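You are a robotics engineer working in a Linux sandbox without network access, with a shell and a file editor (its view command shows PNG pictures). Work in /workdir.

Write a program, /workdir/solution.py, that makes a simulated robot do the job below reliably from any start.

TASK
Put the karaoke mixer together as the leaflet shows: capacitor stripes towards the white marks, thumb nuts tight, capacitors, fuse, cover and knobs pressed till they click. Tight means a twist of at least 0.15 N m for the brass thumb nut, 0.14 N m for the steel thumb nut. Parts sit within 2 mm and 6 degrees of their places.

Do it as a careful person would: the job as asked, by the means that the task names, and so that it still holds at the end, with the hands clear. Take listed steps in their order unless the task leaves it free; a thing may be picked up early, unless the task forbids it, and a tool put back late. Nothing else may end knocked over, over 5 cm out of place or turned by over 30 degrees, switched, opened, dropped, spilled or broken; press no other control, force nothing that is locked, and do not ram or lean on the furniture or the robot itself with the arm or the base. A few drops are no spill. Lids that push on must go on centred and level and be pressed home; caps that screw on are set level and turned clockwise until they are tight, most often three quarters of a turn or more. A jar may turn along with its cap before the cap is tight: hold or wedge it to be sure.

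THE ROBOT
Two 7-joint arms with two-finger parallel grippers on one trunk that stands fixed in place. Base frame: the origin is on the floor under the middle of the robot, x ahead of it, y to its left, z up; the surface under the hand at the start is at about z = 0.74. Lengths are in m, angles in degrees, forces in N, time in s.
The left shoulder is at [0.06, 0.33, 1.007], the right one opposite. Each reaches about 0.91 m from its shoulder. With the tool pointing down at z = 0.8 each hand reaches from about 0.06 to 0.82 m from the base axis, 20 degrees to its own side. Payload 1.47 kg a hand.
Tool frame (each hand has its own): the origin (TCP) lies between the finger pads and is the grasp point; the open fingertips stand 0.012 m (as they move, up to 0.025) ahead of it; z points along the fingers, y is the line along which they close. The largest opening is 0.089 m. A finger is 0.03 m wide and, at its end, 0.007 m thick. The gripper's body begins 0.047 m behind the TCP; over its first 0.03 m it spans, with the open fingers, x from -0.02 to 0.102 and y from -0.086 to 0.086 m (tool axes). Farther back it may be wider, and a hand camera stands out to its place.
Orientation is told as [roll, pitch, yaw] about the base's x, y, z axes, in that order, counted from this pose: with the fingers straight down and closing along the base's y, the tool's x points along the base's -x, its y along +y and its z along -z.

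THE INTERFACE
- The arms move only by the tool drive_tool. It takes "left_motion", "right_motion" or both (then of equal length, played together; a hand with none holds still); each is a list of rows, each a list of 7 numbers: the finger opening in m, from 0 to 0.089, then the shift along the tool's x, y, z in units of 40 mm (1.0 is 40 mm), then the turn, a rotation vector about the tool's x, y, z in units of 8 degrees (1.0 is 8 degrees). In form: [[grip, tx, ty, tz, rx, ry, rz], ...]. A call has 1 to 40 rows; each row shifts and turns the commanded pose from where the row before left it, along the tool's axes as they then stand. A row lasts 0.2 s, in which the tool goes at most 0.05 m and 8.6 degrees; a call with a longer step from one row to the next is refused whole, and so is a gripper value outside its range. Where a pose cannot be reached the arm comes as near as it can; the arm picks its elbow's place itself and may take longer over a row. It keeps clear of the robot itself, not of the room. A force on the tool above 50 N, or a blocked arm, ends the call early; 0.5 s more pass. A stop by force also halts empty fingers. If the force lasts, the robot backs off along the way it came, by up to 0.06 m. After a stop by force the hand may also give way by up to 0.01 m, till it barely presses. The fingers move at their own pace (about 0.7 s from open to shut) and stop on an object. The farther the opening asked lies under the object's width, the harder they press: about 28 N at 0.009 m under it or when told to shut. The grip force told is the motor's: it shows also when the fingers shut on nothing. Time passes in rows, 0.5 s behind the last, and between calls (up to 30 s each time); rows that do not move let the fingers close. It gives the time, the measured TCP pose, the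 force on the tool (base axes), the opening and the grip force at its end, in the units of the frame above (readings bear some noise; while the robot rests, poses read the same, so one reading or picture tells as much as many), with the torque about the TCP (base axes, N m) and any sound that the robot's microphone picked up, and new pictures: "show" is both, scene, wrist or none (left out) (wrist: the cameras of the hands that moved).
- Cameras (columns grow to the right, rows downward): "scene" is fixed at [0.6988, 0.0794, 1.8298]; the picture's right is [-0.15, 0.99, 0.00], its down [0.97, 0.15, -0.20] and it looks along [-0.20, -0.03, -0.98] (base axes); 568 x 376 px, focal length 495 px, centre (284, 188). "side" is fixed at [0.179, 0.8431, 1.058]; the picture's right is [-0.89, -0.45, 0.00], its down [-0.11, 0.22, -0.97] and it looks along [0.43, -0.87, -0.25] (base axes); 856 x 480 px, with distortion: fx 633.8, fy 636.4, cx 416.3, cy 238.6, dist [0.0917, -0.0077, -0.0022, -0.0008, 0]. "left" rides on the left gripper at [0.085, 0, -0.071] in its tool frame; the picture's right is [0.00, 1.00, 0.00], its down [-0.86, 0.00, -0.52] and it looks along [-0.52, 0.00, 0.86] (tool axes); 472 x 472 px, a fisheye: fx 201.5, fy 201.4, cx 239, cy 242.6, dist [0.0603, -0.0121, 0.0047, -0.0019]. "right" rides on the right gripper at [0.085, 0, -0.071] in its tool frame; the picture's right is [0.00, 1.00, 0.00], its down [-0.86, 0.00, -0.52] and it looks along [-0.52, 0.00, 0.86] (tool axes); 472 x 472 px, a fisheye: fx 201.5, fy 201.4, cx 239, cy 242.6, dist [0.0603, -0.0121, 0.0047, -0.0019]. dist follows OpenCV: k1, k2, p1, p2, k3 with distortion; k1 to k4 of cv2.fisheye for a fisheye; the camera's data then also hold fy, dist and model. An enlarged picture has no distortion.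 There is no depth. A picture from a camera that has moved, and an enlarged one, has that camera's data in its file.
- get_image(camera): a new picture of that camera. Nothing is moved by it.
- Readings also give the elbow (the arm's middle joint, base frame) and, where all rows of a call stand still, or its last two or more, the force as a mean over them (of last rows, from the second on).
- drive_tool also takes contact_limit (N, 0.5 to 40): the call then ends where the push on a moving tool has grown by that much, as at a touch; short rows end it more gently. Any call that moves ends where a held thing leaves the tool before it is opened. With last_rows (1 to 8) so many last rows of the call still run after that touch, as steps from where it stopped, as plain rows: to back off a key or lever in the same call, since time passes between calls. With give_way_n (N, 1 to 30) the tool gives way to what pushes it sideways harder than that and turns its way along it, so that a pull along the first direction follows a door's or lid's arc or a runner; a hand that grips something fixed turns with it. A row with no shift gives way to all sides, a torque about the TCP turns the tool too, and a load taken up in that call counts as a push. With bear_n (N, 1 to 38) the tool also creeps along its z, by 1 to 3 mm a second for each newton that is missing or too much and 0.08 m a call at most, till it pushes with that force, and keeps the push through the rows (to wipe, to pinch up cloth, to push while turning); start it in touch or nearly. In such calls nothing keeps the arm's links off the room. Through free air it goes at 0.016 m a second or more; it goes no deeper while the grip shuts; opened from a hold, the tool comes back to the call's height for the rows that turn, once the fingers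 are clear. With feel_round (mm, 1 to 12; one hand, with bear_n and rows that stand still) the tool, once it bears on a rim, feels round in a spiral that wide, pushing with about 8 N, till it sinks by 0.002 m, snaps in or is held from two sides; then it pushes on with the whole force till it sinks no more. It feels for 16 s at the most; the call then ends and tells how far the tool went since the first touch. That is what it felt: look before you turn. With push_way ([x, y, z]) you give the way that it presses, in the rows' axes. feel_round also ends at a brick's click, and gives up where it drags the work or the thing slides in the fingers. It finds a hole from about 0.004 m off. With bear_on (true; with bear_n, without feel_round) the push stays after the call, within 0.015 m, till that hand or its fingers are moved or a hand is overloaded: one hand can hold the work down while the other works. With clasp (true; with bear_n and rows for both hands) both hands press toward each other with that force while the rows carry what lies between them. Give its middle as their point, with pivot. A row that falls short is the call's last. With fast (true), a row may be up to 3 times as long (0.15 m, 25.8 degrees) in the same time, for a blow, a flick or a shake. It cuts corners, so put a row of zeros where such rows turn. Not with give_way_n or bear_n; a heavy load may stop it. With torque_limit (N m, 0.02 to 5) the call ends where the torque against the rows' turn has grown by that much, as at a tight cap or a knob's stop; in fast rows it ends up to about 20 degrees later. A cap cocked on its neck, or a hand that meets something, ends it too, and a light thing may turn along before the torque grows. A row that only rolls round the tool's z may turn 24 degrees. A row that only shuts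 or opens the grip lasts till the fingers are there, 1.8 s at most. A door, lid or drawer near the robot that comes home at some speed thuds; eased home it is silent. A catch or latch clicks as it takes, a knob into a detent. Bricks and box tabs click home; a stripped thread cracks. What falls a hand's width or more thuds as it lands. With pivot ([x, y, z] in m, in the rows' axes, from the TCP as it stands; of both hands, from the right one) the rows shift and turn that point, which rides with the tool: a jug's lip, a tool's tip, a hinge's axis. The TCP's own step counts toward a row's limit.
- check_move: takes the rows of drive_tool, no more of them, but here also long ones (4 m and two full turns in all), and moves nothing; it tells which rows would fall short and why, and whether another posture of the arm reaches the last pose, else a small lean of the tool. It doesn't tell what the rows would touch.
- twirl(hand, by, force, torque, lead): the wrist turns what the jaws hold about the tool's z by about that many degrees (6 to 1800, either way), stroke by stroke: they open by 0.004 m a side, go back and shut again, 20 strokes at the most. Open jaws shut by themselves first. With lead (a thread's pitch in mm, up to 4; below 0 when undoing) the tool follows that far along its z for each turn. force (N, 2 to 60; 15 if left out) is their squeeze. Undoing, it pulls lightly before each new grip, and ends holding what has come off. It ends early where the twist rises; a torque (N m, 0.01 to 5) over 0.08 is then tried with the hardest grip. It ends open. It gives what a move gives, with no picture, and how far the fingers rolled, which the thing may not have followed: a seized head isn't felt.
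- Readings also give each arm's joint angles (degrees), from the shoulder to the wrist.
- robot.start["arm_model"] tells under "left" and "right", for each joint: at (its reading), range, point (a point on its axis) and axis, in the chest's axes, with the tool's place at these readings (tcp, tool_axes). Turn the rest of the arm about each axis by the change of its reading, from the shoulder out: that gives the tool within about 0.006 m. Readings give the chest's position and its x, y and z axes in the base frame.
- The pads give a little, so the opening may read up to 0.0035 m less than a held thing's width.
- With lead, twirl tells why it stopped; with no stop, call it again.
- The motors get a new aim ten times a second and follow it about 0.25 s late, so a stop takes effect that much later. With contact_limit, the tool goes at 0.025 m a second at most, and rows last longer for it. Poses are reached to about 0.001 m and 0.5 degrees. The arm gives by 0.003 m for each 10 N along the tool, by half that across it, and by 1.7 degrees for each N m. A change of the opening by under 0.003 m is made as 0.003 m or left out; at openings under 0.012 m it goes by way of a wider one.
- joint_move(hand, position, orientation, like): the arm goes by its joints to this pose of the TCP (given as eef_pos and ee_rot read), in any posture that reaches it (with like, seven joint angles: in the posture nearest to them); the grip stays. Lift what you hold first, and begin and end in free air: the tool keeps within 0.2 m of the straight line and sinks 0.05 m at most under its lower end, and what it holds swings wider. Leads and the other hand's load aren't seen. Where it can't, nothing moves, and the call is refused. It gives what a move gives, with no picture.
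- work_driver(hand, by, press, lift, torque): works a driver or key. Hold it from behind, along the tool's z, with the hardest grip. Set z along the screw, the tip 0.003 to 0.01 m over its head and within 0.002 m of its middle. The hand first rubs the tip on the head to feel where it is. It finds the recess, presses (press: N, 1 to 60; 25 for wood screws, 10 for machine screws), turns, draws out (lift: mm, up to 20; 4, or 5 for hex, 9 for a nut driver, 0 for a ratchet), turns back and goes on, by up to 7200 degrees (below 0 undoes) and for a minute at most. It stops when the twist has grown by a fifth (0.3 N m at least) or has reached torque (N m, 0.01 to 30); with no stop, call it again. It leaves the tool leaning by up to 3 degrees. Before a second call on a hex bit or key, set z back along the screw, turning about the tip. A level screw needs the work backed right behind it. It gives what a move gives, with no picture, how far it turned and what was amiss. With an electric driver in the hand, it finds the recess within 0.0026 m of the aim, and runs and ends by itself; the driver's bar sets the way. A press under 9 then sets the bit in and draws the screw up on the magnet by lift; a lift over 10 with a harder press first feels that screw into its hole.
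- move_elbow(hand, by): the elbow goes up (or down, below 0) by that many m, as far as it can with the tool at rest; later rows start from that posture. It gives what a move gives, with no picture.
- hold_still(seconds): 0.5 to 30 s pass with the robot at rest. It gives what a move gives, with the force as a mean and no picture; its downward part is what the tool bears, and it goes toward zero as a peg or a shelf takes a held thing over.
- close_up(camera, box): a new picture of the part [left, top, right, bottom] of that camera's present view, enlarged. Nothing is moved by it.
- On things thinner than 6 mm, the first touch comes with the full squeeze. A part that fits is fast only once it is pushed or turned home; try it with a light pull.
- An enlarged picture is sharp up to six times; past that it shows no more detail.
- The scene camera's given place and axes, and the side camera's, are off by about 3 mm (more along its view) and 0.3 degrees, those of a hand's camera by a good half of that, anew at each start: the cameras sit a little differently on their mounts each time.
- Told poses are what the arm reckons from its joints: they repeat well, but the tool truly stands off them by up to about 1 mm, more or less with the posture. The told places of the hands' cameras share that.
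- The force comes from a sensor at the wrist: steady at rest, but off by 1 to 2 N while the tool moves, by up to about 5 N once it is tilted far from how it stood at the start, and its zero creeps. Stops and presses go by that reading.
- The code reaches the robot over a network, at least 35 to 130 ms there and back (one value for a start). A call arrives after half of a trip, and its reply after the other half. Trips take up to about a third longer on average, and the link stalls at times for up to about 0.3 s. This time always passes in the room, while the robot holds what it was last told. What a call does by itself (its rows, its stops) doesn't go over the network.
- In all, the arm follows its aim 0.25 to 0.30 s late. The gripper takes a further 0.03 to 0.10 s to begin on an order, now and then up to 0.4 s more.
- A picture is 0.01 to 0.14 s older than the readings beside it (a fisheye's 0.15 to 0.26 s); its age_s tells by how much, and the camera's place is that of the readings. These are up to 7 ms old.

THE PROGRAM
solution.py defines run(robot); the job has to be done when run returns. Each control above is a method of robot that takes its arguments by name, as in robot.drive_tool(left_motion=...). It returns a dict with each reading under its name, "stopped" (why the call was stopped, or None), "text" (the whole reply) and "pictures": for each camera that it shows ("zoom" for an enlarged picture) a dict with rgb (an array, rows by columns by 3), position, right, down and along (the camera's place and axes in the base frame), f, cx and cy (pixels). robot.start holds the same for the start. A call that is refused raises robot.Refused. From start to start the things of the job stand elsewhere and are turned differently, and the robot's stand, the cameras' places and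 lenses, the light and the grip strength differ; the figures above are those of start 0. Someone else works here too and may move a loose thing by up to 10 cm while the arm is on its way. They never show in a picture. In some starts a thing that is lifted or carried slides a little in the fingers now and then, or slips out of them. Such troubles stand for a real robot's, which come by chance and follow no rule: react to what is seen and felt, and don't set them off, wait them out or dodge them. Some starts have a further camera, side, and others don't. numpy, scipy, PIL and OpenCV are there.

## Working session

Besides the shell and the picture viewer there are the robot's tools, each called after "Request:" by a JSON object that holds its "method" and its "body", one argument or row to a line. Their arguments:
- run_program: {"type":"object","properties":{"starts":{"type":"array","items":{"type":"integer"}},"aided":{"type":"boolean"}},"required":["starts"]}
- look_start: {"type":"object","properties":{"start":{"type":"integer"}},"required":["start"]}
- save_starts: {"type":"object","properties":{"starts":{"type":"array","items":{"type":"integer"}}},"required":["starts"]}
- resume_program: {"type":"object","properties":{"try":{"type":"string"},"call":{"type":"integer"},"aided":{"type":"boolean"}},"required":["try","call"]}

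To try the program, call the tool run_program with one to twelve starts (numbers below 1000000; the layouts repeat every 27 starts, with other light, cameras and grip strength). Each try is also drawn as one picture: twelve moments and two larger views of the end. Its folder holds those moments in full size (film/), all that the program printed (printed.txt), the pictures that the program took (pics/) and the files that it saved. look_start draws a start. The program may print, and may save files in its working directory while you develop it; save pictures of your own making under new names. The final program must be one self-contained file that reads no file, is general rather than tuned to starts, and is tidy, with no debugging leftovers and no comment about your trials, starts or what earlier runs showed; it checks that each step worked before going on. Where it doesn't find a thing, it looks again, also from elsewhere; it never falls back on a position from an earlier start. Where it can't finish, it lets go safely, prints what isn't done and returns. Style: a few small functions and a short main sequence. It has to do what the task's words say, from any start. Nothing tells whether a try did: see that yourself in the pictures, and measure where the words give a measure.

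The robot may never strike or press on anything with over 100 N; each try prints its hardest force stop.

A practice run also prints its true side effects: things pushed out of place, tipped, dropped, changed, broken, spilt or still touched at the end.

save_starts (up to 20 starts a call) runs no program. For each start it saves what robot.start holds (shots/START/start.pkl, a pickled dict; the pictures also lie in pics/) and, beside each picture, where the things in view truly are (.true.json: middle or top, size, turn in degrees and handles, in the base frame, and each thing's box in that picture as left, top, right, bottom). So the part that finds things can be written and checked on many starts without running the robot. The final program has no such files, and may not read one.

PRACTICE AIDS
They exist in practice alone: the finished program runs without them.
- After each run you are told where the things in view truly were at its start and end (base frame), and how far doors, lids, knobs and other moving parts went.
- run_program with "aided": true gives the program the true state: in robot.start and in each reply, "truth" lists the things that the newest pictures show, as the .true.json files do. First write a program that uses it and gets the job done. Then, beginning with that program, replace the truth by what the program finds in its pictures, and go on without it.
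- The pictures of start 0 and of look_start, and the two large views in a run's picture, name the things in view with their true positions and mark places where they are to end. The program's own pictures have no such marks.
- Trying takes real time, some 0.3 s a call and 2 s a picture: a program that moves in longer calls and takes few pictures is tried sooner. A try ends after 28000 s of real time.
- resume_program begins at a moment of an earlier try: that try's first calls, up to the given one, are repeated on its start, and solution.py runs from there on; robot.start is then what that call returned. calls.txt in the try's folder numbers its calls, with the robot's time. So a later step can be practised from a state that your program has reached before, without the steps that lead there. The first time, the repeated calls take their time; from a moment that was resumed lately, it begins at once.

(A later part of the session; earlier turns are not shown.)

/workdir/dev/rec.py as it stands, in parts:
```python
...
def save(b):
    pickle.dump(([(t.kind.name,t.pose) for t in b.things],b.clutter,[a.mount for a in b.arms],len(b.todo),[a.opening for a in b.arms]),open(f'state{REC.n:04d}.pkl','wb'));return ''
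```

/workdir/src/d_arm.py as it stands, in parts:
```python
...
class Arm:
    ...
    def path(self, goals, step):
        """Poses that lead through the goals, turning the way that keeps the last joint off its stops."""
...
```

```bash
cd /workdir && cat src/b_parts.py && cat src/g_grasp.py
```

```text
# ---------------------------------------------------------------- the kit

@dataclass(eq=False)
class Kind:
    name: str
    mark: str                    # the colour that gives it away
    solids: list
    symmetry: int                # how many turns about z look alike; 0 for all
    spans: tuple = (None, None)  # width between the fingers when they close along x, along y
    grip: tuple = (0, 0, 0)      # where the fingertips go
    sure: float = 0.48           # the least agreement with a picture from close by
    knurl: tuple = ()            # ridges that catch the light when it lies on its side

    @property
    def long(self):
        return self.solids[0].half[0] > 50

    def looks(self, pose):
        """The solids that a picture shows of it at this pose."""
        return [*self.solids, *(self.knurl if abs(pose[2, 2]) < 0.7 else ())]


POTS = (-20, 8, 36, 69)
CHASSIS = Kind("chassis", "green", [
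    block(0, 0, 233.6, 127.6, 4.5, 6.7, "pale"), block(30, 33, 151, 42.8, 8.7, 10.4, "green"),
    block(82, 33, 18.2, 21.3, 10.4, 10.6, "pale"), block(41, 33, 10, 22.8, 10.5, 20.6, "black"),
    drum(-81, 33, 6, 7, 46.2), drum(-81, 33, 4, 47.5, 47.6),
    *[block(x, 16, 12.2, 7, 10.4, 10.6, "pale") for x in (-26, 8)],
    *[drum(x, 33, 23.9, 10.5, 17.8) for x in (-26, 8)],
    *[block(x, -33, 6, 35.9, 7, 15.9, "black") for x in (-70, 0, 70)],
    *[drum(x, -33, 9, 7, 15.9) for x in (-101, 101)], *[drum(x, -33, 4.9, 16, 44.4) for x in (-101, 101)],
    *[block(82 + x, 33, 2.5, 26.4, 10.5, 15.5, "pale") for x in (-14.7, 14.7)],
    *[block(82, 33 + y, 20.4, 2.5, 10.5, 15.5, "pale") for y in (-18.7, 18.7)],
    *[block(x, 33, 2.5, 40, 7, 18) for x in (-110.5, 110.5)],
    *[block(x, 33 + y, 14, 2.5, 7, 18) for x in (-47, 59) for y in (-24.5, 24.5)]], 1, (6, None), (0, -33, 8))
TRANSFORMER = Kind("transformer", "orange", [
    drum(0, 0, 46.5, 2.5, 21.8, "orange"), drum(0, 0, 48.4, 7, 17.2), drum(0, 0, 7.3, 0, 21.9)],
    0, (48, 48), (0, 0, 12))
DISC = Kind("clamp disc", "black", [
    drum(0, 0, 35.3, 0, 2, "pale"), drum(0, 0, 17.7, 2, 7, "pale"), drum(0, 0, 7, 7, 7.1, "black")],
    0, (18, 18), (0, 0, 0.3), sure=0.66)
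BRASS_NUT = Kind("brass thumb nut", "brass", [
    drum(0, 0, 24.4, 0, 11, "brass"), *[drum(0, 0, 6.6, z, z + 0.1, "black") for z in (11, -0.1)]],
    0, (25, 25), (0, 0, 1.5))
STEEL_NUT = Kind("steel thumb nut", "black", [
    drum(0, 0, 19.2, 0, 11, "pale"), *[drum(0, 0, 5.7, z, z + 0.1, "black") for z in (11, -0.1)]],
    0, (20, 20), (0, 0, 1.5), sure=0.52,
    knurl=tuple(block(*apply(turn(z=angle), (9.6, 0, 0))[:2], 0.01, 0.01, 3, 8) for angle in range(0, 360, 30)))
CAPACITOR = Kind("capacitor", "navy", [
    drum(0, 0, 18, 0.3, 31.2, "navy"), drum(0, 0, 14, 31.9, 32, "pale")], 0, (18, 18), (0, 0, 14))
FUSE = Kind("fuse", "red", [
    block(0, 0, 5.5, 18.8, 7, 20, "red"), *[block(0, y, 0.8, 5.2, 0, 7, "pale") for y in (-4.6, 4.6)]],
    2, (5.6, 19), (0, 0, 9))
HEAT_SINK = Kind("heat sink", "black", [
    block(0, 0, 25.9, 33.9, 0.3, 3, "black"),
    *[block(0, y, 25.8, 1.8, 3, 36, "black") for y in np.linspace(-16, 16, 7)]], 2, (26, 34), (0, 0, 14))
BOARD = Kind("tone board", "tan", [
    block(0, 0, 213.9, 42, 1.5, 2, "tan"), *[drum(x, 0, 6, 0, 2.1) for x in (-101, 101)],
    *[block(x, 0, 15.6, 15.7, 2.2, 13, "green") for x in POTS], *[drum(x, 0, 6, 13, 27.7) for x in POTS],
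    *[block(-62, y, 31.5, 2.6, 2, 6.6, "black") for y in (-13.8, 13.8)],
    *[block(-62 + x, 0, 2.6, 17.5, 2, 6.6, "black") for x in (-23.8, 23.8)]], 1, (None, 16), (8, 0, 3))
RADIO = Kind("radio module", "red", [
    block(0, 0, 43.4, 23.6, 0.3, 16.7, "black"), block(-6.9, 3.6, 23.7, 9.7, 17, 17.1, "red"),
    block(13.1, 4.1, 11.5, 5.5, 17, 17.1),
    *[block(x, -6, 6.6, 4.7, 17, 17.1, "pale") for x in (-14.7, -4.9, 4.9, 14.7)]],
    1, (44, 24), (0, 0, 6.5), sure=0.44)
FACE_PLATE = Kind("face plate", "blue", [
    block(0, 0, 229.6, 57.5, 0, 26.8, "blue"), block(-62, 0, 47, 27, 26.9, 27, "other"),
    *[drum(x, 0, 8.9, 26.9, 27) for x in POTS], *[drum(x, 0, 5.7, 26.9, 27) for x in (-101, 101)]],
    1, (None, 58), (0, 0, 12))
KNOB = Kind("black knob", "cyan", [
    drum(0, 0, 17.5, 0.4, 14.5, "black"), drum(0, 0, 12, 15.9, 16, "cyan")], 0, (17, 17), (0, 0, 3))
BIG_KNOB = Kind("silver knob", "cyan", [
    drum(0, 0, 25.3, 0.4, 14.5, "pale"), drum(0, 0, 19.9, 15.9, 16, "cyan")], 0, (25, 25), (0, 0, 3))
COVER = Kind("cover", "black", [
    block(0, 0, 229.5, 57.7, 0, 49.4, "black"),
    *[block(side * x, 0, 2.8, 33.8, 49.6, 49.7) for side in (-1, 1) for x in range(60, 101, 8)]],
    2, (None, 58), (0, 0, 33.5))
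LEAFLET = Kind("leaflet", "blue", [
    block(0, 50.5, 420, 95, -0.1, 0, "pale"), block(120, 28, 124, 32, 0.3, 0.4, "blue"),
    block(120, 67, 124, 32, 0.3, 0.4, "black"), block(-40, 52.5, 160, 91, 0.1, 0.2),
    block(-160, 52.5, 80, 91, 0.1, 0.2)], 1)

SHEET = [block(0, y, 420, 8, -90, 0) for y in range(4, 316, 8)]  # the whole leaflet with its prop
WALL = [block(0, 325, 2400, 400, 0, 900)]

Step = namedtuple("Step", "kind seat entry turns lean force torque", defaults=(0, 0))
STEPS = [  # seat on the chassis, height at which the part may first touch, turns that fit, most lean of the hand
    Step(TRANSFORMER, (-81, 33, 7), 48, 24, 17),
    Step(DISC, (-81, 33, 31), 48, 24, 17),
    Step(BRASS_NUT, (-81, 33, 38), 48, 24, 0.5, torque=0.22),
    *[Step(CAPACITOR, (x, 33, 10.6), 19, 1, 10, force=26) for x in (-26, 8)],
    Step(FUSE, (41, 33, 13.6), 21, 2, 37, force=26),
    Step(HEAT_SINK, (82, 33, 10.6), 16, 2, 17),
    Step(BOARD, (0, -33, 16), 45, 1, 10),
    Step(RADIO, (-62, -33, 18), 23, 1, 17),
    Step(FACE_PLATE, (0, -33, 7), 45, 1, 10),
    *[Step(STEEL_NUT, (x, -33, 34), 45, 24, 0.5, torque=0.21) for x in (-101, 101)],
    Step(BIG_KNOB, (POTS[3], -33, 35.8), 44, 24, 10, force=26),
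    *[Step(KNOB, (x, -33, 35.8), 44, 24, 10, force=26) for x in POTS[:3]],
    Step(COVER, (0, 33, 7.3), 51, 2, 10, force=26)]


# ---------------------------------------------------------------- choosing a grasp

Grasp = namedtuple("Grasp", "tool width approach opening cost")  # the tool's poses are in the part's frame
Plan = namedtuple("Plan", "cost arm grasp goal direct")
NO_PLAN = Plan(np.inf, None, None, None, False)
PITCHES = (0, -1, 1, -4, 4, -8, 8, -15, 15, -22, 22, -30, 30, 40, 48, 56, 60, 64)
RELAY = 22  # the cost of setting a part down on the way


def upright(pose):
    return pose[2, 2] > 0.7


def tilt(tools):
    return np.degrees(np.arccos(np.clip(-tools[:, 2, 2], -1, 1)))


def pinches(part):
    """How the fingers can close on a part: a frame at the grip point with z upwards, and the width along its y."""
    kind, pose, top = part.kind, part.pose, corners(part.kind.solids)[-1, 2]
    if abs(pose[2, 2]) > 0.7:
        base = shift(*kind.grip) if upright(pose) else overturned(kind) @ shift(z=max(2, top - 18))
        return [(base @ turn(z=yaw), kind.spans[yaw % 180 == 0]) for yaw in range(0, 360, 90 if kind.symmetry else 15)]
    place = *apply(pose, 0.75 * top * UP)[:2], part.region()[:, 2].min() + 0.2
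    base = inverse(pose) @ shift(*place) @ turn(z=bearing(pose[:, 2]))
    across = [(base @ turn(z=yaw), kind.spans[int(abs(pose[2, 0]) > 0.7)]) for yaw in (0, 180)]
    return across + [(base @ shift(-top / 4) @ turn(z=yaw), top) for yaw in (90, 270)]


def stances(part, width, rough):
    """How the hand may come down on a part: (skew, shift of the fingers, opening).

    Askew it reaches farther and keeps off what stands close behind, but only wide parts then stay true in the grip."""
    yield 0, (0, 0, 0), width + 9
    yield 0, (0, 0, 0), width + 5
    if width > 50:
        for way, skew, play in product((-1, 1), range(0, 25 if rough else 13, 4), (9, 21, 33)):
            angle = np.radians(skew)
            opening = min((width + play) / np.cos(angle) + 8 * angle, 89)
            rise = fingertip(width) - fingertip(opening) + opening / 2 * angle
            up = min(0, 10 - rise)
            aside = (opening / np.cos(angle) - width - 9) / 2 - (15 - up) * np.tan(angle)
            if rise + width / 2 * angle < part.kind.grip[2] + 10:
                for along in (0, -55, 55) if rough else (0,):
                    yield way * skew, (along, way * aside, up), opening
    elif rough and part.kind.symmetry and upright(part.pose):
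        for skew in (-20, -14, -8, 8, 14, 20):
            opening = width + 9 + 0.5 * abs(skew)
            yield skew, (0, 0, opening / 2 * abs(np.radians(skew))), opening


def grasps(part, rough=False):
    """The ways to take a part, with the lowest corner of the fingers a little past its grip point."""
    for level, width in (pinch for pinch in pinches(part) if pinch[1]):
        for (skew, (along, aside, up), opening), pitch in product(stances(part, width, rough), PITCHES):
            side, by_edge, narrow = np.sign(pitch), abs(pitch) == 1, opening < width + 9
            past = 5 if by_edge else 1.5 / max(np.tan(np.radians(abs(pitch))), 0.1)
            tool = shift(side * past) @ turn(y=pitch) @ shift(-15 * side, 0, fingertip(width)) @ DOWN
            shut, approach = shift(along, 0, up) @ turn(x=-0.7 * skew), shift(along, aside, up) @ turn(x=-skew)
            cost = 0.1 * abs(along) + 0.2 * abs(aside) + 0.6 * abs(skew) + 4 * by_edge + 7 * narrow
            yield Grasp(level @ shut @ tool, width, level @ approach @ tool, round(opening), cost)


def picks(bench, terrain, part, ways, goals, lean):
    """The cheapest (cost, arm, grasp) that take the part and lean the hand so much at most at one of the goals."""
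    found = []
    for grasp, arm in product(ways, bench.arms):
        pick = (part.pose @ grasp.approach)[None]
        if (tilt(goals @ grasp.tool) < lean).any() and (strain := arm.strain(pick)[0]) < 100:
            change = np.tanh(length(turn_of(inverse(arm.pose) @ pick[0])) / 30)
            found.append((grasp.cost + strain + change + terrain.clash(pick, skin(grasp.opening))[0], arm, grasp))
    return sorted(found, key=lambda each: each[0])[:120]


def plans(bench, terrain, part, ways, goals, lean):
    """For each goal the cheapest plan that brings the part there by one of these grasps."""
    best = [NO_PLAN] * len(goals)
    for start, arm, grasp in picks(bench, terrain, part, ways, goals, lean):
        places = goals @ grasp.tool
        costs = start + arm.strain(places) + 0.2 * tilt(places)
        for k in np.flatnonzero(costs < [min(plan.cost, 100) for plan in best]):
            cost = costs[k] + terrain.clash(places[[k]], skin(round(grasp.width) + 7))[0]
            best[k] = cheapest([best[k], Plan(cost, arm, grasp, goals[k], False)])
    return sorted((plan for plan in best if plan.arm), key=lambda plan: plan.cost)


def cheapest(some):
    return min(some, key=lambda plan: plan.cost, default=NO_PLAN)


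def seat_plan(bench, terrain, part, step):
    seats = np.array([bench.mixer.pose @ shift(*step.seat) @ turn(z=360 * k / step.turns) for k in range(step.turns)])
    return cheapest(plans(bench, terrain, part, grasps(part), seats, step.lean))._replace(direct=True)


def free_poses(terrain, kind, rest):
    """Poses at which a part could be set down on the bare bench to rest in this way, within easy reach."""
    room = cv2.distanceTransform(np.uint8(terrain.heights + terrain.clutter == 0), cv2.DIST_L2, 3)
    spots = np.array(sorted(grid(440, 35), key=length)) + (520, 0, BENCH)
    spots = spots[(room[cells(spots)] > 38) & (Delaunay(terrain.ground).find_simplex(spots[:, :2]) >= 0)]
    poses = (shift(*spot) @ turn(z=yaw) @ rest for spot in spots for yaw in range(0, 360, 30))
    return np.reshape(list(islice((pose for pose in poses if terrain.has_room(kind, pose)), 120)), (-1, 4, 4))


def relay_plan(bench, terrain, part, step, best):
    """The cheaper of this plan and one that brings the part to a place from which its seat is easy to reach."""
    ways = grasps(part, rough=True) if best.cost > RELAY + 5 else []
    for plan in plans(bench, terrain, part, ways, free_poses(terrain, part.kind, rests(part.kind)[0]), 65):
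        if RELAY + plan.cost + 5 < best.cost:
            onward = seat_plan(bench, terrain, Thing(part.kind, plan.goal), step)
            best = cheapest([best, plan._replace(cost=RELAY + plan.cost + onward.cost)])
    return best


def lay_plans(bench, terrain, part, rest):
    """Plans that lay a fallen part on the bare bench to rest in this way; the fingers may touch down first."""
    goals = shift(z=4) @ free_poses(terrain, part.kind, rest)
    found = plans(bench, terrain, part, grasps(part, rough=True), goals, 65)
    return [plan._replace(goal=shift(z=-4) @ plan.goal) for plan in found]


def rescue_plan(bench, terrain, part, best):
    """The cheapest of this plan, one that rights a fallen part, and one that lays it so that it can be righted."""
    usual, *others = rests(part.kind)
    best, headings = cheapest([best, *lay_plans(bench, terrain, part, usual)]), []
    stages = [plan for rest in others for plan in lay_plans(bench, terrain, part, rest)]
    for plan in sorted(stages, key=lambda plan: plan.cost):
        if RELAY + plan.cost + 5 < best.cost and all(heading @ plan.goal[:3, 2] < 0.9 for heading in headings):
            headings.append(plan.goal[:3, 2])
            onward = cheapest(lay_plans(bench, terrain, Thing(part.kind, plan.goal), usual))
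            best = cheapest([best, plan._replace(cost=RELAY + plan.cost + min(onward.cost, 2 * RELAY))])
    return best


def choose(bench, part, step):
    """A plan that brings the part to its seat, or a stage nearer. The first grip on a fallen part is inexact."""
    terrain = Terrain(bench, part)
    best = seat_plan(bench, terrain, part, step)
    if part.settled():
        best = relay_plan(bench, terrain, part, step, best)
    else:
        best = rescue_plan(bench, terrain, part, best._replace(cost=best.cost + 15))
    if best.cost > 100 + 2 * RELAY:
        recheck(bench, part)
        raise Setback("no hand can get at it")
    log("plan", best.arm.name, round(best.cost, 1), "direct" if best.direct else (best.goal[:3, 3], round(best.goal[2, 2])), "yaw", round(yaw_of(part.pose @ best.grasp.tool)), round(yaw_of(best.goal @ best.grasp.tool)), "lean", lean_of(part.pose @ best.grasp.approach)[:2], best.grasp.opening)
    return best


def pull_plan(bench):
    """A plan that draws the chassis to where an upright hand reaches all studs; None if it does so now."""
    def strain(pose):
        studs = [apply(pose, step.seat) + 30 * UP for step in STEPS if step.torque]
        return sum(min(arm.strain(tool_pose(stud, 180)) for arm in bench.arms) for stud in studs)

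    mixer, terrain, rim = bench.mixer, Terrain(bench, bench.mixer), rims(CHASSIS.solids[0], 4)[:, :3]
    goals = np.array([shift(*way) @ mixer.pose @ turn(z=yaw) for way in grid(42, 7) for yaw in (-8, 0, 8)])
    goals = goals[[strain(goal) + RELAY < strain(mixer.pose) and terrain.has_room(CHASSIS, goal) for goal in goals]]
    best = cheapest(plan._replace(cost=plan.cost + strain(plan.goal) + terrain.clash(plan.goal[None], rim)[0])
                    for plan in plans(bench, terrain, mixer, grasps(mixer), goals, 30))
    return best if best.cost < 100 else None
```

```bash
cd /workdir && ls -d tries/04[12]* 2>/dev/null || ls; d=$(ls -d */041_299* | head -1); echo $d; ls $d; sed -n 350,400p $d/calls.txt | cut -c1-260; cat /tmp/cp.py
```

```text
__pycache__
dev
pics
runs
shots
solution.py
src
start0

__pycache__
dev
pics
runs
shots
solution.py
src
start0
exec(open('/workdir/dev/fin.py').read())
def calls(run,a,b):
    L=[l.split() for l in open(f'runs/{run}/calls.txt')];t=0;out=[]
    for l in L:
        if a<=int(l[0])<=b: out.append(f"{l[0]}{l[3][0].upper() if l[3]!='move_elbow' else 'E'}{float(l[1])-t:.1f}"+''.join(l[4:5]))
        t=float(l[1])
    print(run,' '.join(out))
def poses(run,a,b):
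    last=None
    for n in fnums(run):
        if a<=n<=b:
            P=camera_pose(json.load(open(f'runs/{run}/pics/{n:03d}_zoom.json')))@inverse(MOUNT0)
            s=f"{P[:3,3].round().astype(int).tolist()} y{yaw_of(P):.0f} l{lean_of(P)[:2].round().astype(int).tolist()}"
            if s!=last:print(n,s,end=' | ')
            last=s
    print()ls: cannot access '*/041_299*': No such file or directory
sed: can't read /calls.txt: No such file or directory
```

```bash
cd /workdir && d=$(ls -d runs/041_*299* | head -1); echo $d; ls $d/pics | tr '\n' ' ' | sed 's/_zoom//g; s/[0-9]*\.json //g' | tail -c 1500; python3 - <<E
from PIL import Image
import glob,os
d='$d'
ns=[n for n in range(355,370) if os.path.exists(f'{d}/pics/{n:03d}_zoom.png')]
print(ns)
ims=[Image.open(f'{d}/pics/{n:03d}_zoom.png').resize((420,420)) for n in ns[-12:]]
m=Image.new('RGB',(420*4,420*3))
for i,im in enumerate(ims): m.paste(im,(420*(i%4),420*(i//4)))
m.save('pics/m.png')
E
```

```text
runs/041_start299
ht000_right.png 000_scene000_scene.png 000_side000_side.png 002.png 003.png 006.png 007.png 010.png 011.png 015.png 017.png 022.png 023.png 026.png 027.png 031.png 032.png 038.png 039.png 043.png 044.png 047.png 048.png 054.png 060.png 065.png 068.png 072.png 076.png 082.png 087.png 088.png 096.png 097.png 101.png 106.png 112.png 113.png 121.png 122.png 125.png 131.png 135.png 136.png 155.png 156.png 160.png 166.png 170.png 171.png 182.png 183.png 186.png 191.png 197.png 198.png 207.png 208.png 212.png 217.png 222.png 223.png 233.png 234.png 237.png 242.png 247.png 248.png 255.png 256.png 261.png 262.png 268.png 269.png 273.png 274.png 275.png 282.png 283.png 284.png 290.png 295.png 300.png 303.png 307.png 310.png 316.png 321.png 322.png 330.png 336.png 340.png 341.png 348.png 349.png 353.png 354.png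 360.png 361.png 365.png 366.png 367.png 387.png 388.png 393.png 394.png 398.png 399.png 400.png 421.png 422.png 427.png 428.png 432.png 433.png 434.png 454.png 455.png 460.png 461.png 466.png 467.png 468.png 488.png 489.png 500.png 501.png 507.png 508.png 512.png 513.png 514.png 534.png 535.png 540.png 541.png 545.png 546.png 547.png 567.png 568.png 573.png 574.png 578.png 579.png 580.png 600.png 601.png 606.png 607.png 611.png 612.png 613.png 633.png 634.png 648.png 649.png 654.png 655.png 659.png 660.png 661.png 681.png 682.png 687.png 688.png 692.png 693.png 694.png 713.png 714.png 720.png 721.png 725.png 726.png 727.png 746.png 747.png 752.png 753.png 758.png 759.png 760.png [360, 361, 365, 366, 367]
```

View /workdir/pics/m.png

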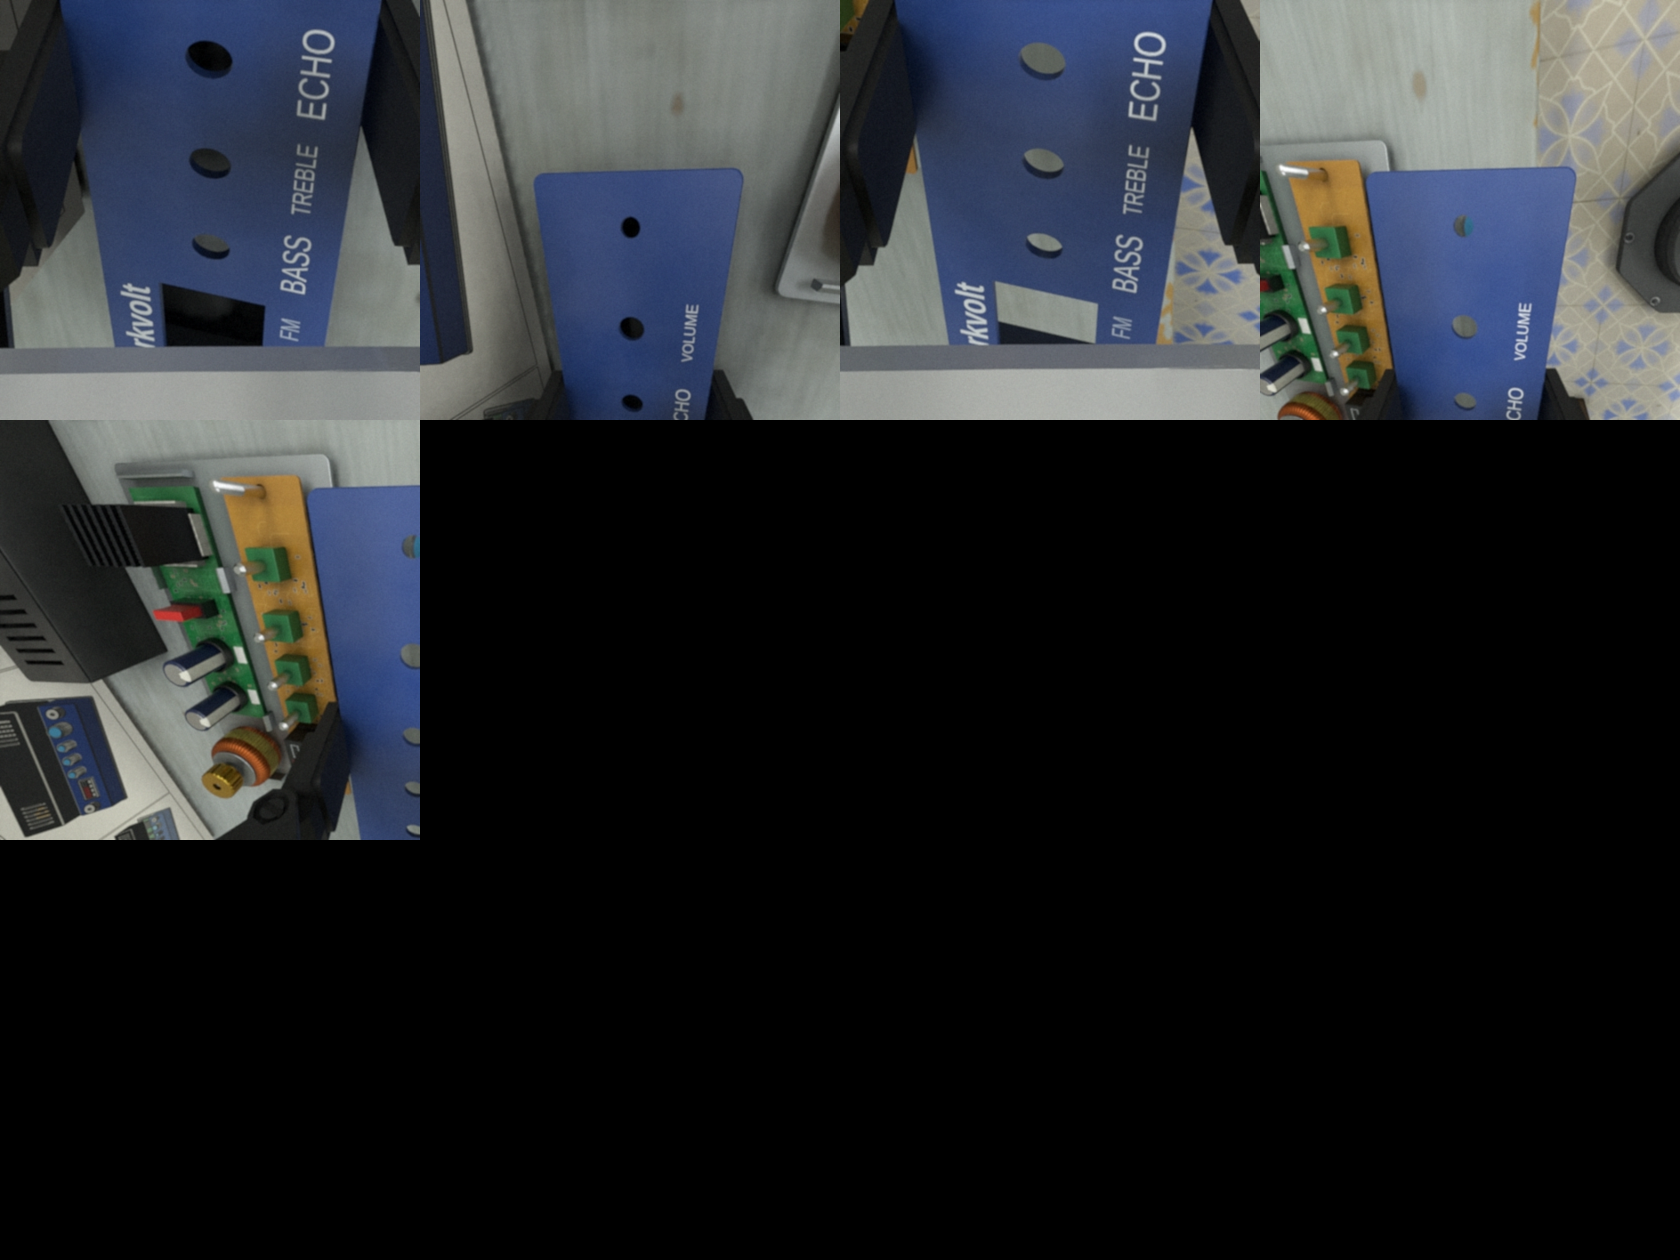

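```bash
cd /workdir && python3 - <<E
from PIL import Image
d='runs/041_start299'
ns=[400,434,468,514,661,760]
m=Image.new('RGB',(600*3,600*2))
for i,n in enumerate(ns): m.paste(Image.open(f'{d}/pics/{n:03d}_zoom.png').resize((600,600)),(600*(i%3),600*(i//3)))
m.save('pics/m.png')
E
cat dev/sub.py; cat /tmp/x.py
```

```text
def sub(f,a,b):
    import glob
    f=glob.glob('/workdir/src/'+f+'*')[0];s=open(f).read();assert s.count(a)==1,(f,a,s.count(a));open(f,'w').write(s.replace(a,b))
def put(f,name,text):
    "replace the top-level def/class (or method, if text is indented) of that name"
    import glob,re
    f=glob.glob('/workdir/src/'+f+'*')[0];s=open(f).read();ind=' '*(len(text)-len(text.lstrip(' ')))
    m=re.search(rf'^{ind}(def|class) {name}\b.*\n(({ind} .*)?\n)*',s,re.M);assert m,name
    tail=m.group(0)[len(m.group(0).rstrip('\n')):]
    open(f,'w').write(s[:m.start()]+(text.rstrip('\n')+tail if text.strip() else '')+s[m.end():])
import os
_S=int(os.getcwd()[-3:]);_sink=sink
def sink(arm,step,goal):
    log('goal',goal[:3,3],(goal@arm.load.pose)[:3,3],turn_of(goal@arm.load.pose))
    try:_sink(arm,step,goal)
    finally:
        r=arm.robot.get_image(camera='scene')
        for t in r.get('truth') or []:
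            if any(k in t['name'] for k in('plate','radio','board','chassis')): log('TRUE',t['name'],t['centre'],t.get('yaw'),{k:v for k,v in t.items() if k in('tilt','size')})
        if step.kind is FACE_PLATE: arm.robot.get_image(camera=arm.name);raise DeadEnd('stop')
def flips(robot,b):
    for a in b.arms: travel(b,a,a.home)
    a=b.arms[_S%2];s=a.side
    for like in ([0,0,0,120,170,-70,90],[0,0,0,120,-170,-70,90],[30,0,-10,120,150,-70,90],[-30,0,10,120,-150,-70,90],[170,0,-170,120,0,70,-90],[-170,0,170,120,0,70,-90],[170,0,-170,120,170,-70,90],[-170,0,170,120,-170,-70,90]):
        for x,z,y in product((.48,.6),(1.02,1.14),(.3,.2,.4)):
            with suppress(robot.Refused):
                a.read(robot.joint_move(hand=a.name,position=[x,y*s,z],orientation=[0,0,90*s],like=like));break
        log('FLIPPED',like,a.joints)
        with suppress(Setback):
            a.follow(tool_pose((560,300*s,950),180,(0,-15,0)));a.raise_elbow();a.follow(tool_pose((620,100*s,950),180,(0,-15,0)))
        a.unwind();log('UNWOUND',a.joints)
def _run(robot):
    b=Bench(robot)
    if _S>300: return flips(robot,b)
    attempt(robot,b,calibrate);attempt(robot,b,prepare)
    first=STEPS[7:10] if _S==299 else STEPS[6:7];b.todo=first+[s for s in STEPS if not any(s is f for f in first)]
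    for _ in first:
        for _ in range(3):
            try: free_hands(b);install(b);break
            except DeadEnd: return
            except Setback as e:
                log('SETBACK',e)
                for a in b.arms:a.shunned.append(a.aim)
```

View /workdir/pics/m.png

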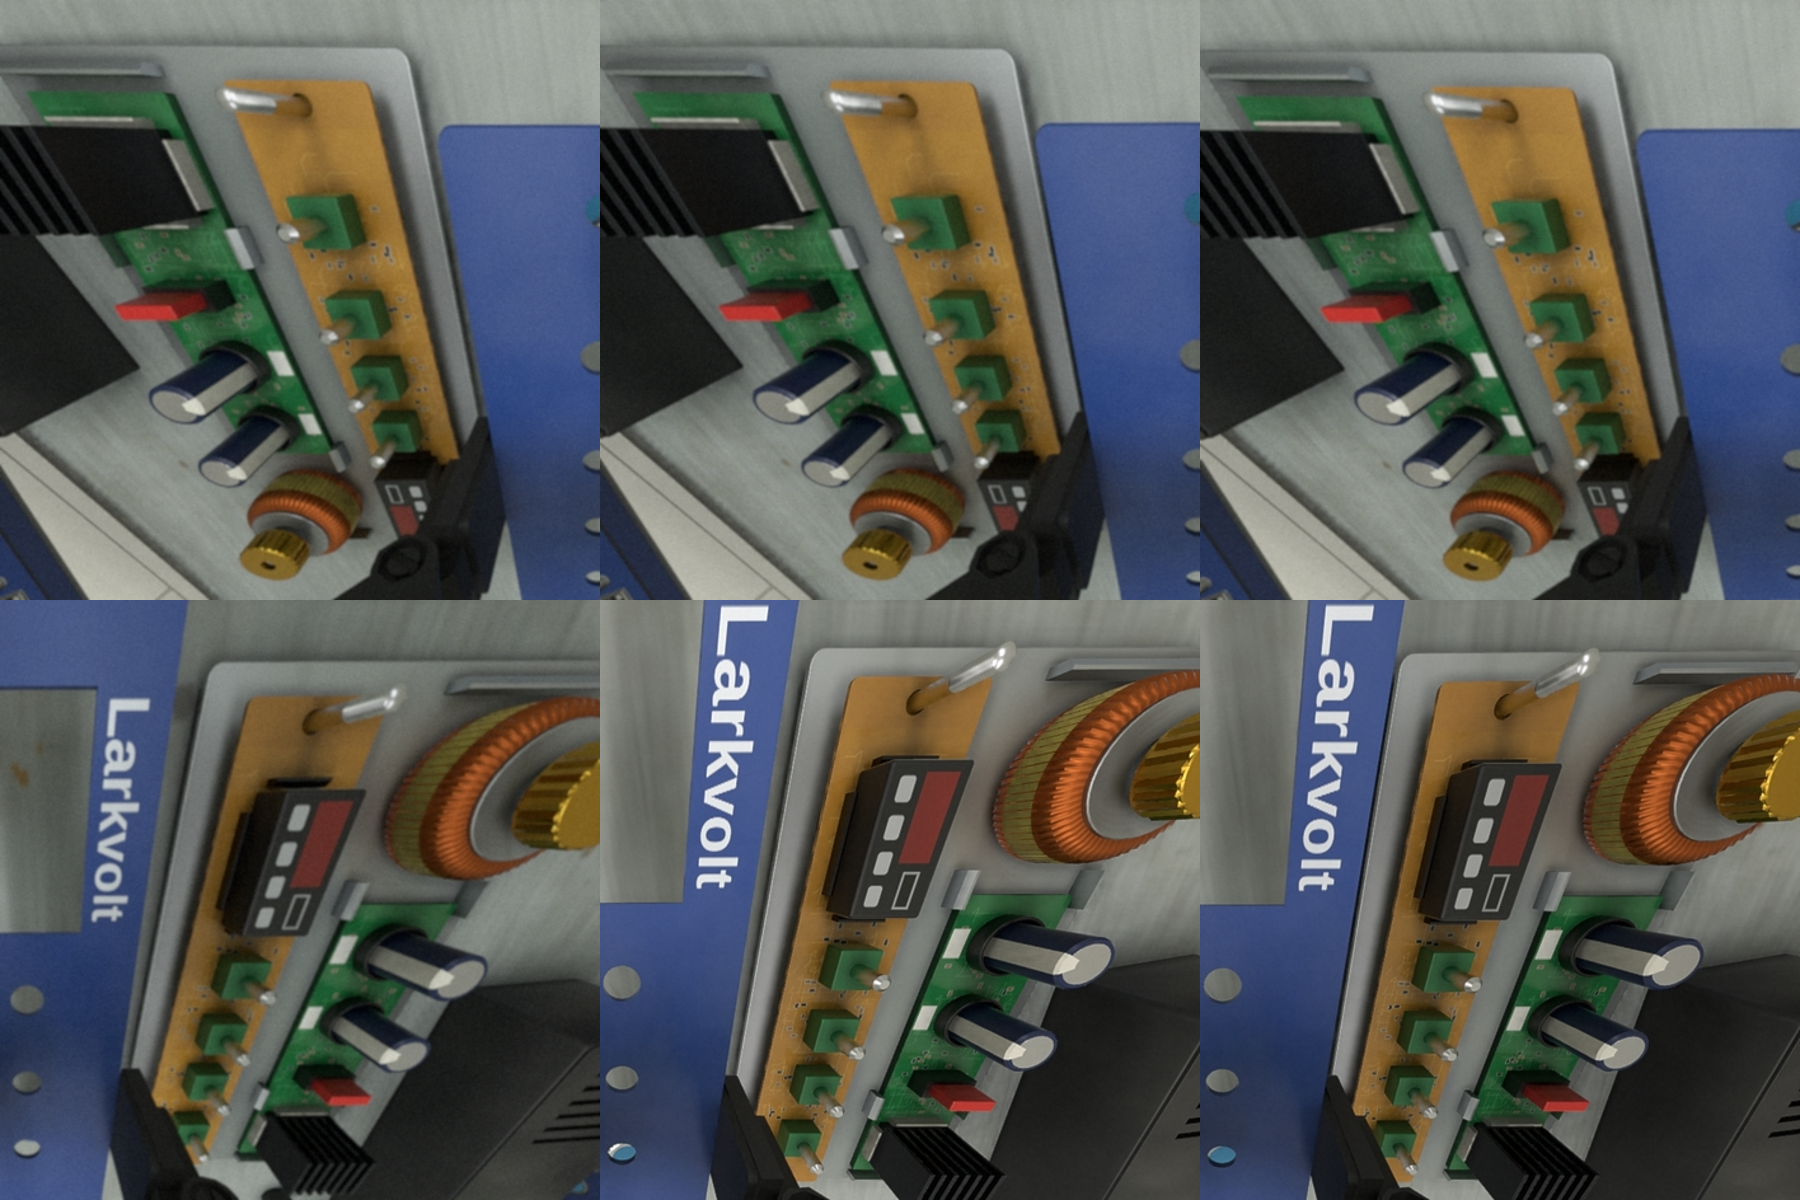

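```bash
cd /workdir && grep -n "strain\|shunned" src/e_world.py src/f_plan.py; sed -n 1,60p src/a_head.py; cat src/f_plan.py
```

```text
src/f_plan.py:31:    way = min(routes, key=lambda poses: (terrain.clash(poses, points) + arm.strain(poses) / 10 + 0.5).sum())
"""Puts the karaoke mixer together.

Every part is described by a few blocks and drums. The hand cameras find the parts by matching
the edges and colours of these shapes, on the bench, in the fingers and on the chassis.
Lengths are in mm, angles in degrees, and poses are 4 x 4 matrices in the base frame.
"""
from collections import defaultdict, namedtuple
from contextlib import suppress
from copy import copy
from dataclasses import dataclass, replace
from functools import cache
from itertools import islice, product

import cv2
import numpy as np
from scipy.ndimage import correlate1d
from scipy.spatial import Delaunay
from scipy.spatial.transform import Rotation

BENCH = 740.0
UP = np.array([0.0, 0.0, 1.0])
CUBE = np.array([(x, y, z) for x in (-1, 1) for y in (-1, 1) for z in (-1, 1)], float)


class Setback(Exception):
    """A step did not work out; the text tells how."""


class DeadEnd(Setback):
    """A setback that another try will not mend."""


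# ---------------------------------------------------------------- poses and shapes

def shift(x=0.0, y=0.0, z=0.0):
    pose = np.eye(4)
    pose[:3, 3] = x, y, z
    return pose


def turn(x=0.0, y=0.0, z=0.0):
    pose = np.eye(4)
    pose[:3, :3] = cv2.Rodrigues(np.radians([x, y, z]))[0]
    return pose


def turn_of(pose):
    return Rotation.from_matrix(pose[:3, :3]).as_rotvec(degrees=True)


def inverse(pose):
    return np.linalg.inv(pose)


def apply(pose, points):
    return np.asarray(points, float) @ pose[:3, :3].T + pose[:3, 3]


def nudge(by):
    """A shift by by[:3] with a turn by by[3:]."""


# ---------------------------------------------------------------- getting about

CRUISE = BENCH + 60  # nothing on the bench stands as high


def raised(pose, points):
    return shift(z=max(0, CRUISE - apply(pose, points)[:, 2].min())) @ pose


def lift(arm):
    if apply(arm.pose, arm.bulk())[:, 2].min() < CRUISE - 3:
        arm.move(raised(arm.pose, arm.bulk()), step=15)


def travel(bench, arm, goal):
    """Parks the other arm, then goes up, across and gently down to the goal, round whatever stands in the way."""
    def route(limit, lean):
        bends = [tool_pose((min(end[0, 3], limit), *end[1:3, 3]), yaw_of(end), lean * lean_of(end))
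                 for end in (arm.pose, goal)]
        return np.array([raised(pose, points) for pose in arm.path([*bends, goal], 25 if arm.load else 40)])

    other = bench.arms[arm.side > 0]
    if goal is not arm.home and not near(other.pose, other.home, 20, 20):
        travel(bench, other, other.home)
    lift(arm)
    arm.raise_elbow()
    points, terrain = arm.bulk(), Terrain(bench)
    routes = [route(limit, lean) for lean in (1, 0.4) for limit in range(950, 400, -60)]
    way = min(routes, key=lambda poses: (terrain.clash(poses, points) + arm.strain(poses) / 10 + 0.5).sum())
    arm.move(*way[1:], *[goal + share * (way[-1] - goal) for share in (0.9, 0.6, 0.3, 0.1, 0)])


def overlook(bench, x, y, regions, but=None):
    """Views of these regions from high above this place on the bench, by an empty hand, best that on their side."""
    arm = min(bench.arms, key=lambda arm: (bool(arm.load), -arm.side * regions[0][:, 1].mean()))
    place = np.clip(x, 400, 640), np.clip(y, -425, 425) + 135 * arm.side, 1060
    arm.opening = 89
    travel(bench, arm, tool_pose(place, 90 * arm.side, (-15 * arm.side, 0, 0)))
    return arm.look(regions, bench.bodies(but))


def survey(bench, x):
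    """Looks over the whole bench, along a line at this x, for all that is missing."""
    views = []
    for y in (425, 250, 75, -425, -250, -75):
        views += overlook(bench, x, y, [(middle, y, BENCH) + CUBE * (165, 165, 0) for middle in (535, 785)])
    bench.find([bench.chassis], views)
    if bench.things and not bench.backdrop:
        bench.find([FACE_PLATE, COVER], views)
        bench.find([LEAFLET], views)
    if bench.backdrop:
        bench.find([FACE_PLATE, COVER, BOARD, TRANSFORMER], views)
        if DISC in bench.missing():  # its hub may have passed for a nut
            bench.things = [thing for thing in bench.things if thing.kind is not STEEL_NUT]
        bench.find(set(bench.missing()) - {STEEL_NUT}, views)
        bench.find([STEEL_NUT], views)
        bench.find_clutter(views)


def look_around(bench, thing, sides):
    """Views of the bench all round a thing's place, from above these shifts of it."""
    regions = [(*region.mean(0)[:2], BENCH) + CUBE * (135, 135, 0) for region in thing.regions(40)]
    return [view for side in sides for view in overlook(bench, *thing.pose[:2, 3] + side, regions)]


def look_for_fallen(bench, thing):
    bench.fallen.add(thing.kind)
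    bench.find_fallen(thing, look_around(bench, thing, [(0, -150), (0, 150), (-200, 0)]))


def look_for(bench, kind):
    """A thing of this kind. If none is known, looks over the bench from three distances, then for a fallen one."""
    for x in (640, 520, 580):
        if not bench.known(kind):
            survey(bench, x)
    for x, y in product((0, -150, 150), (0, -270, 270)):
        if not bench.known(kind) and bench.backdrop and bench.known(bench.chassis):
            look_for_fallen(bench, Thing(kind, shift(x, y) @ bench.mixer.pose))
    if bench.known(kind):
        return bench.known(kind)[-1]
    if not any(thing.kind is kind for thing in bench.refuted):
        raise DeadEnd(f"no {kind.name} is to be seen")
    bench.refuted.clear()  # a close look may have been misled by glare
    return look_for(bench, kind)


def recheck(bench, thing):
    """Forgets a thing that is no longer seen at its place, and looks for it anew."""
    bench.things.remove(thing)
    if thing.kind is not bench.chassis:
        bench.refuted.append(thing)
    if thing.kind in bench.fallen:
        look_for_fallen(bench, thing.lost or thing)
    else:
        bench.find([thing.kind], look_around(bench, thing, [(0, 0)]))


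def calibrate(bench):
    """Finds how each hand's camera truly sits on its mount, from the fingertips seen before two backgrounds."""
    for arm in bench.arms:
        sights, error = arm.look_at_tips(), 0 * UP
        travel(bench, arm, arm.home)
        sights += arm.look_at_tips()
        for step in (1, 0.5, 0.25, 0.1):
            shifts = error + lattice(10, step)
            error = shifts[sum(view.darkness(tip, shifts, step) for tip, view in sights).argmax()]
        arm.mount = shift(*-error) @ arm.mount
        log("calibrated", arm.name, error, [view.darkness(tip, error[None], 0.3)[0].round(2) for tip, view in sights])
```

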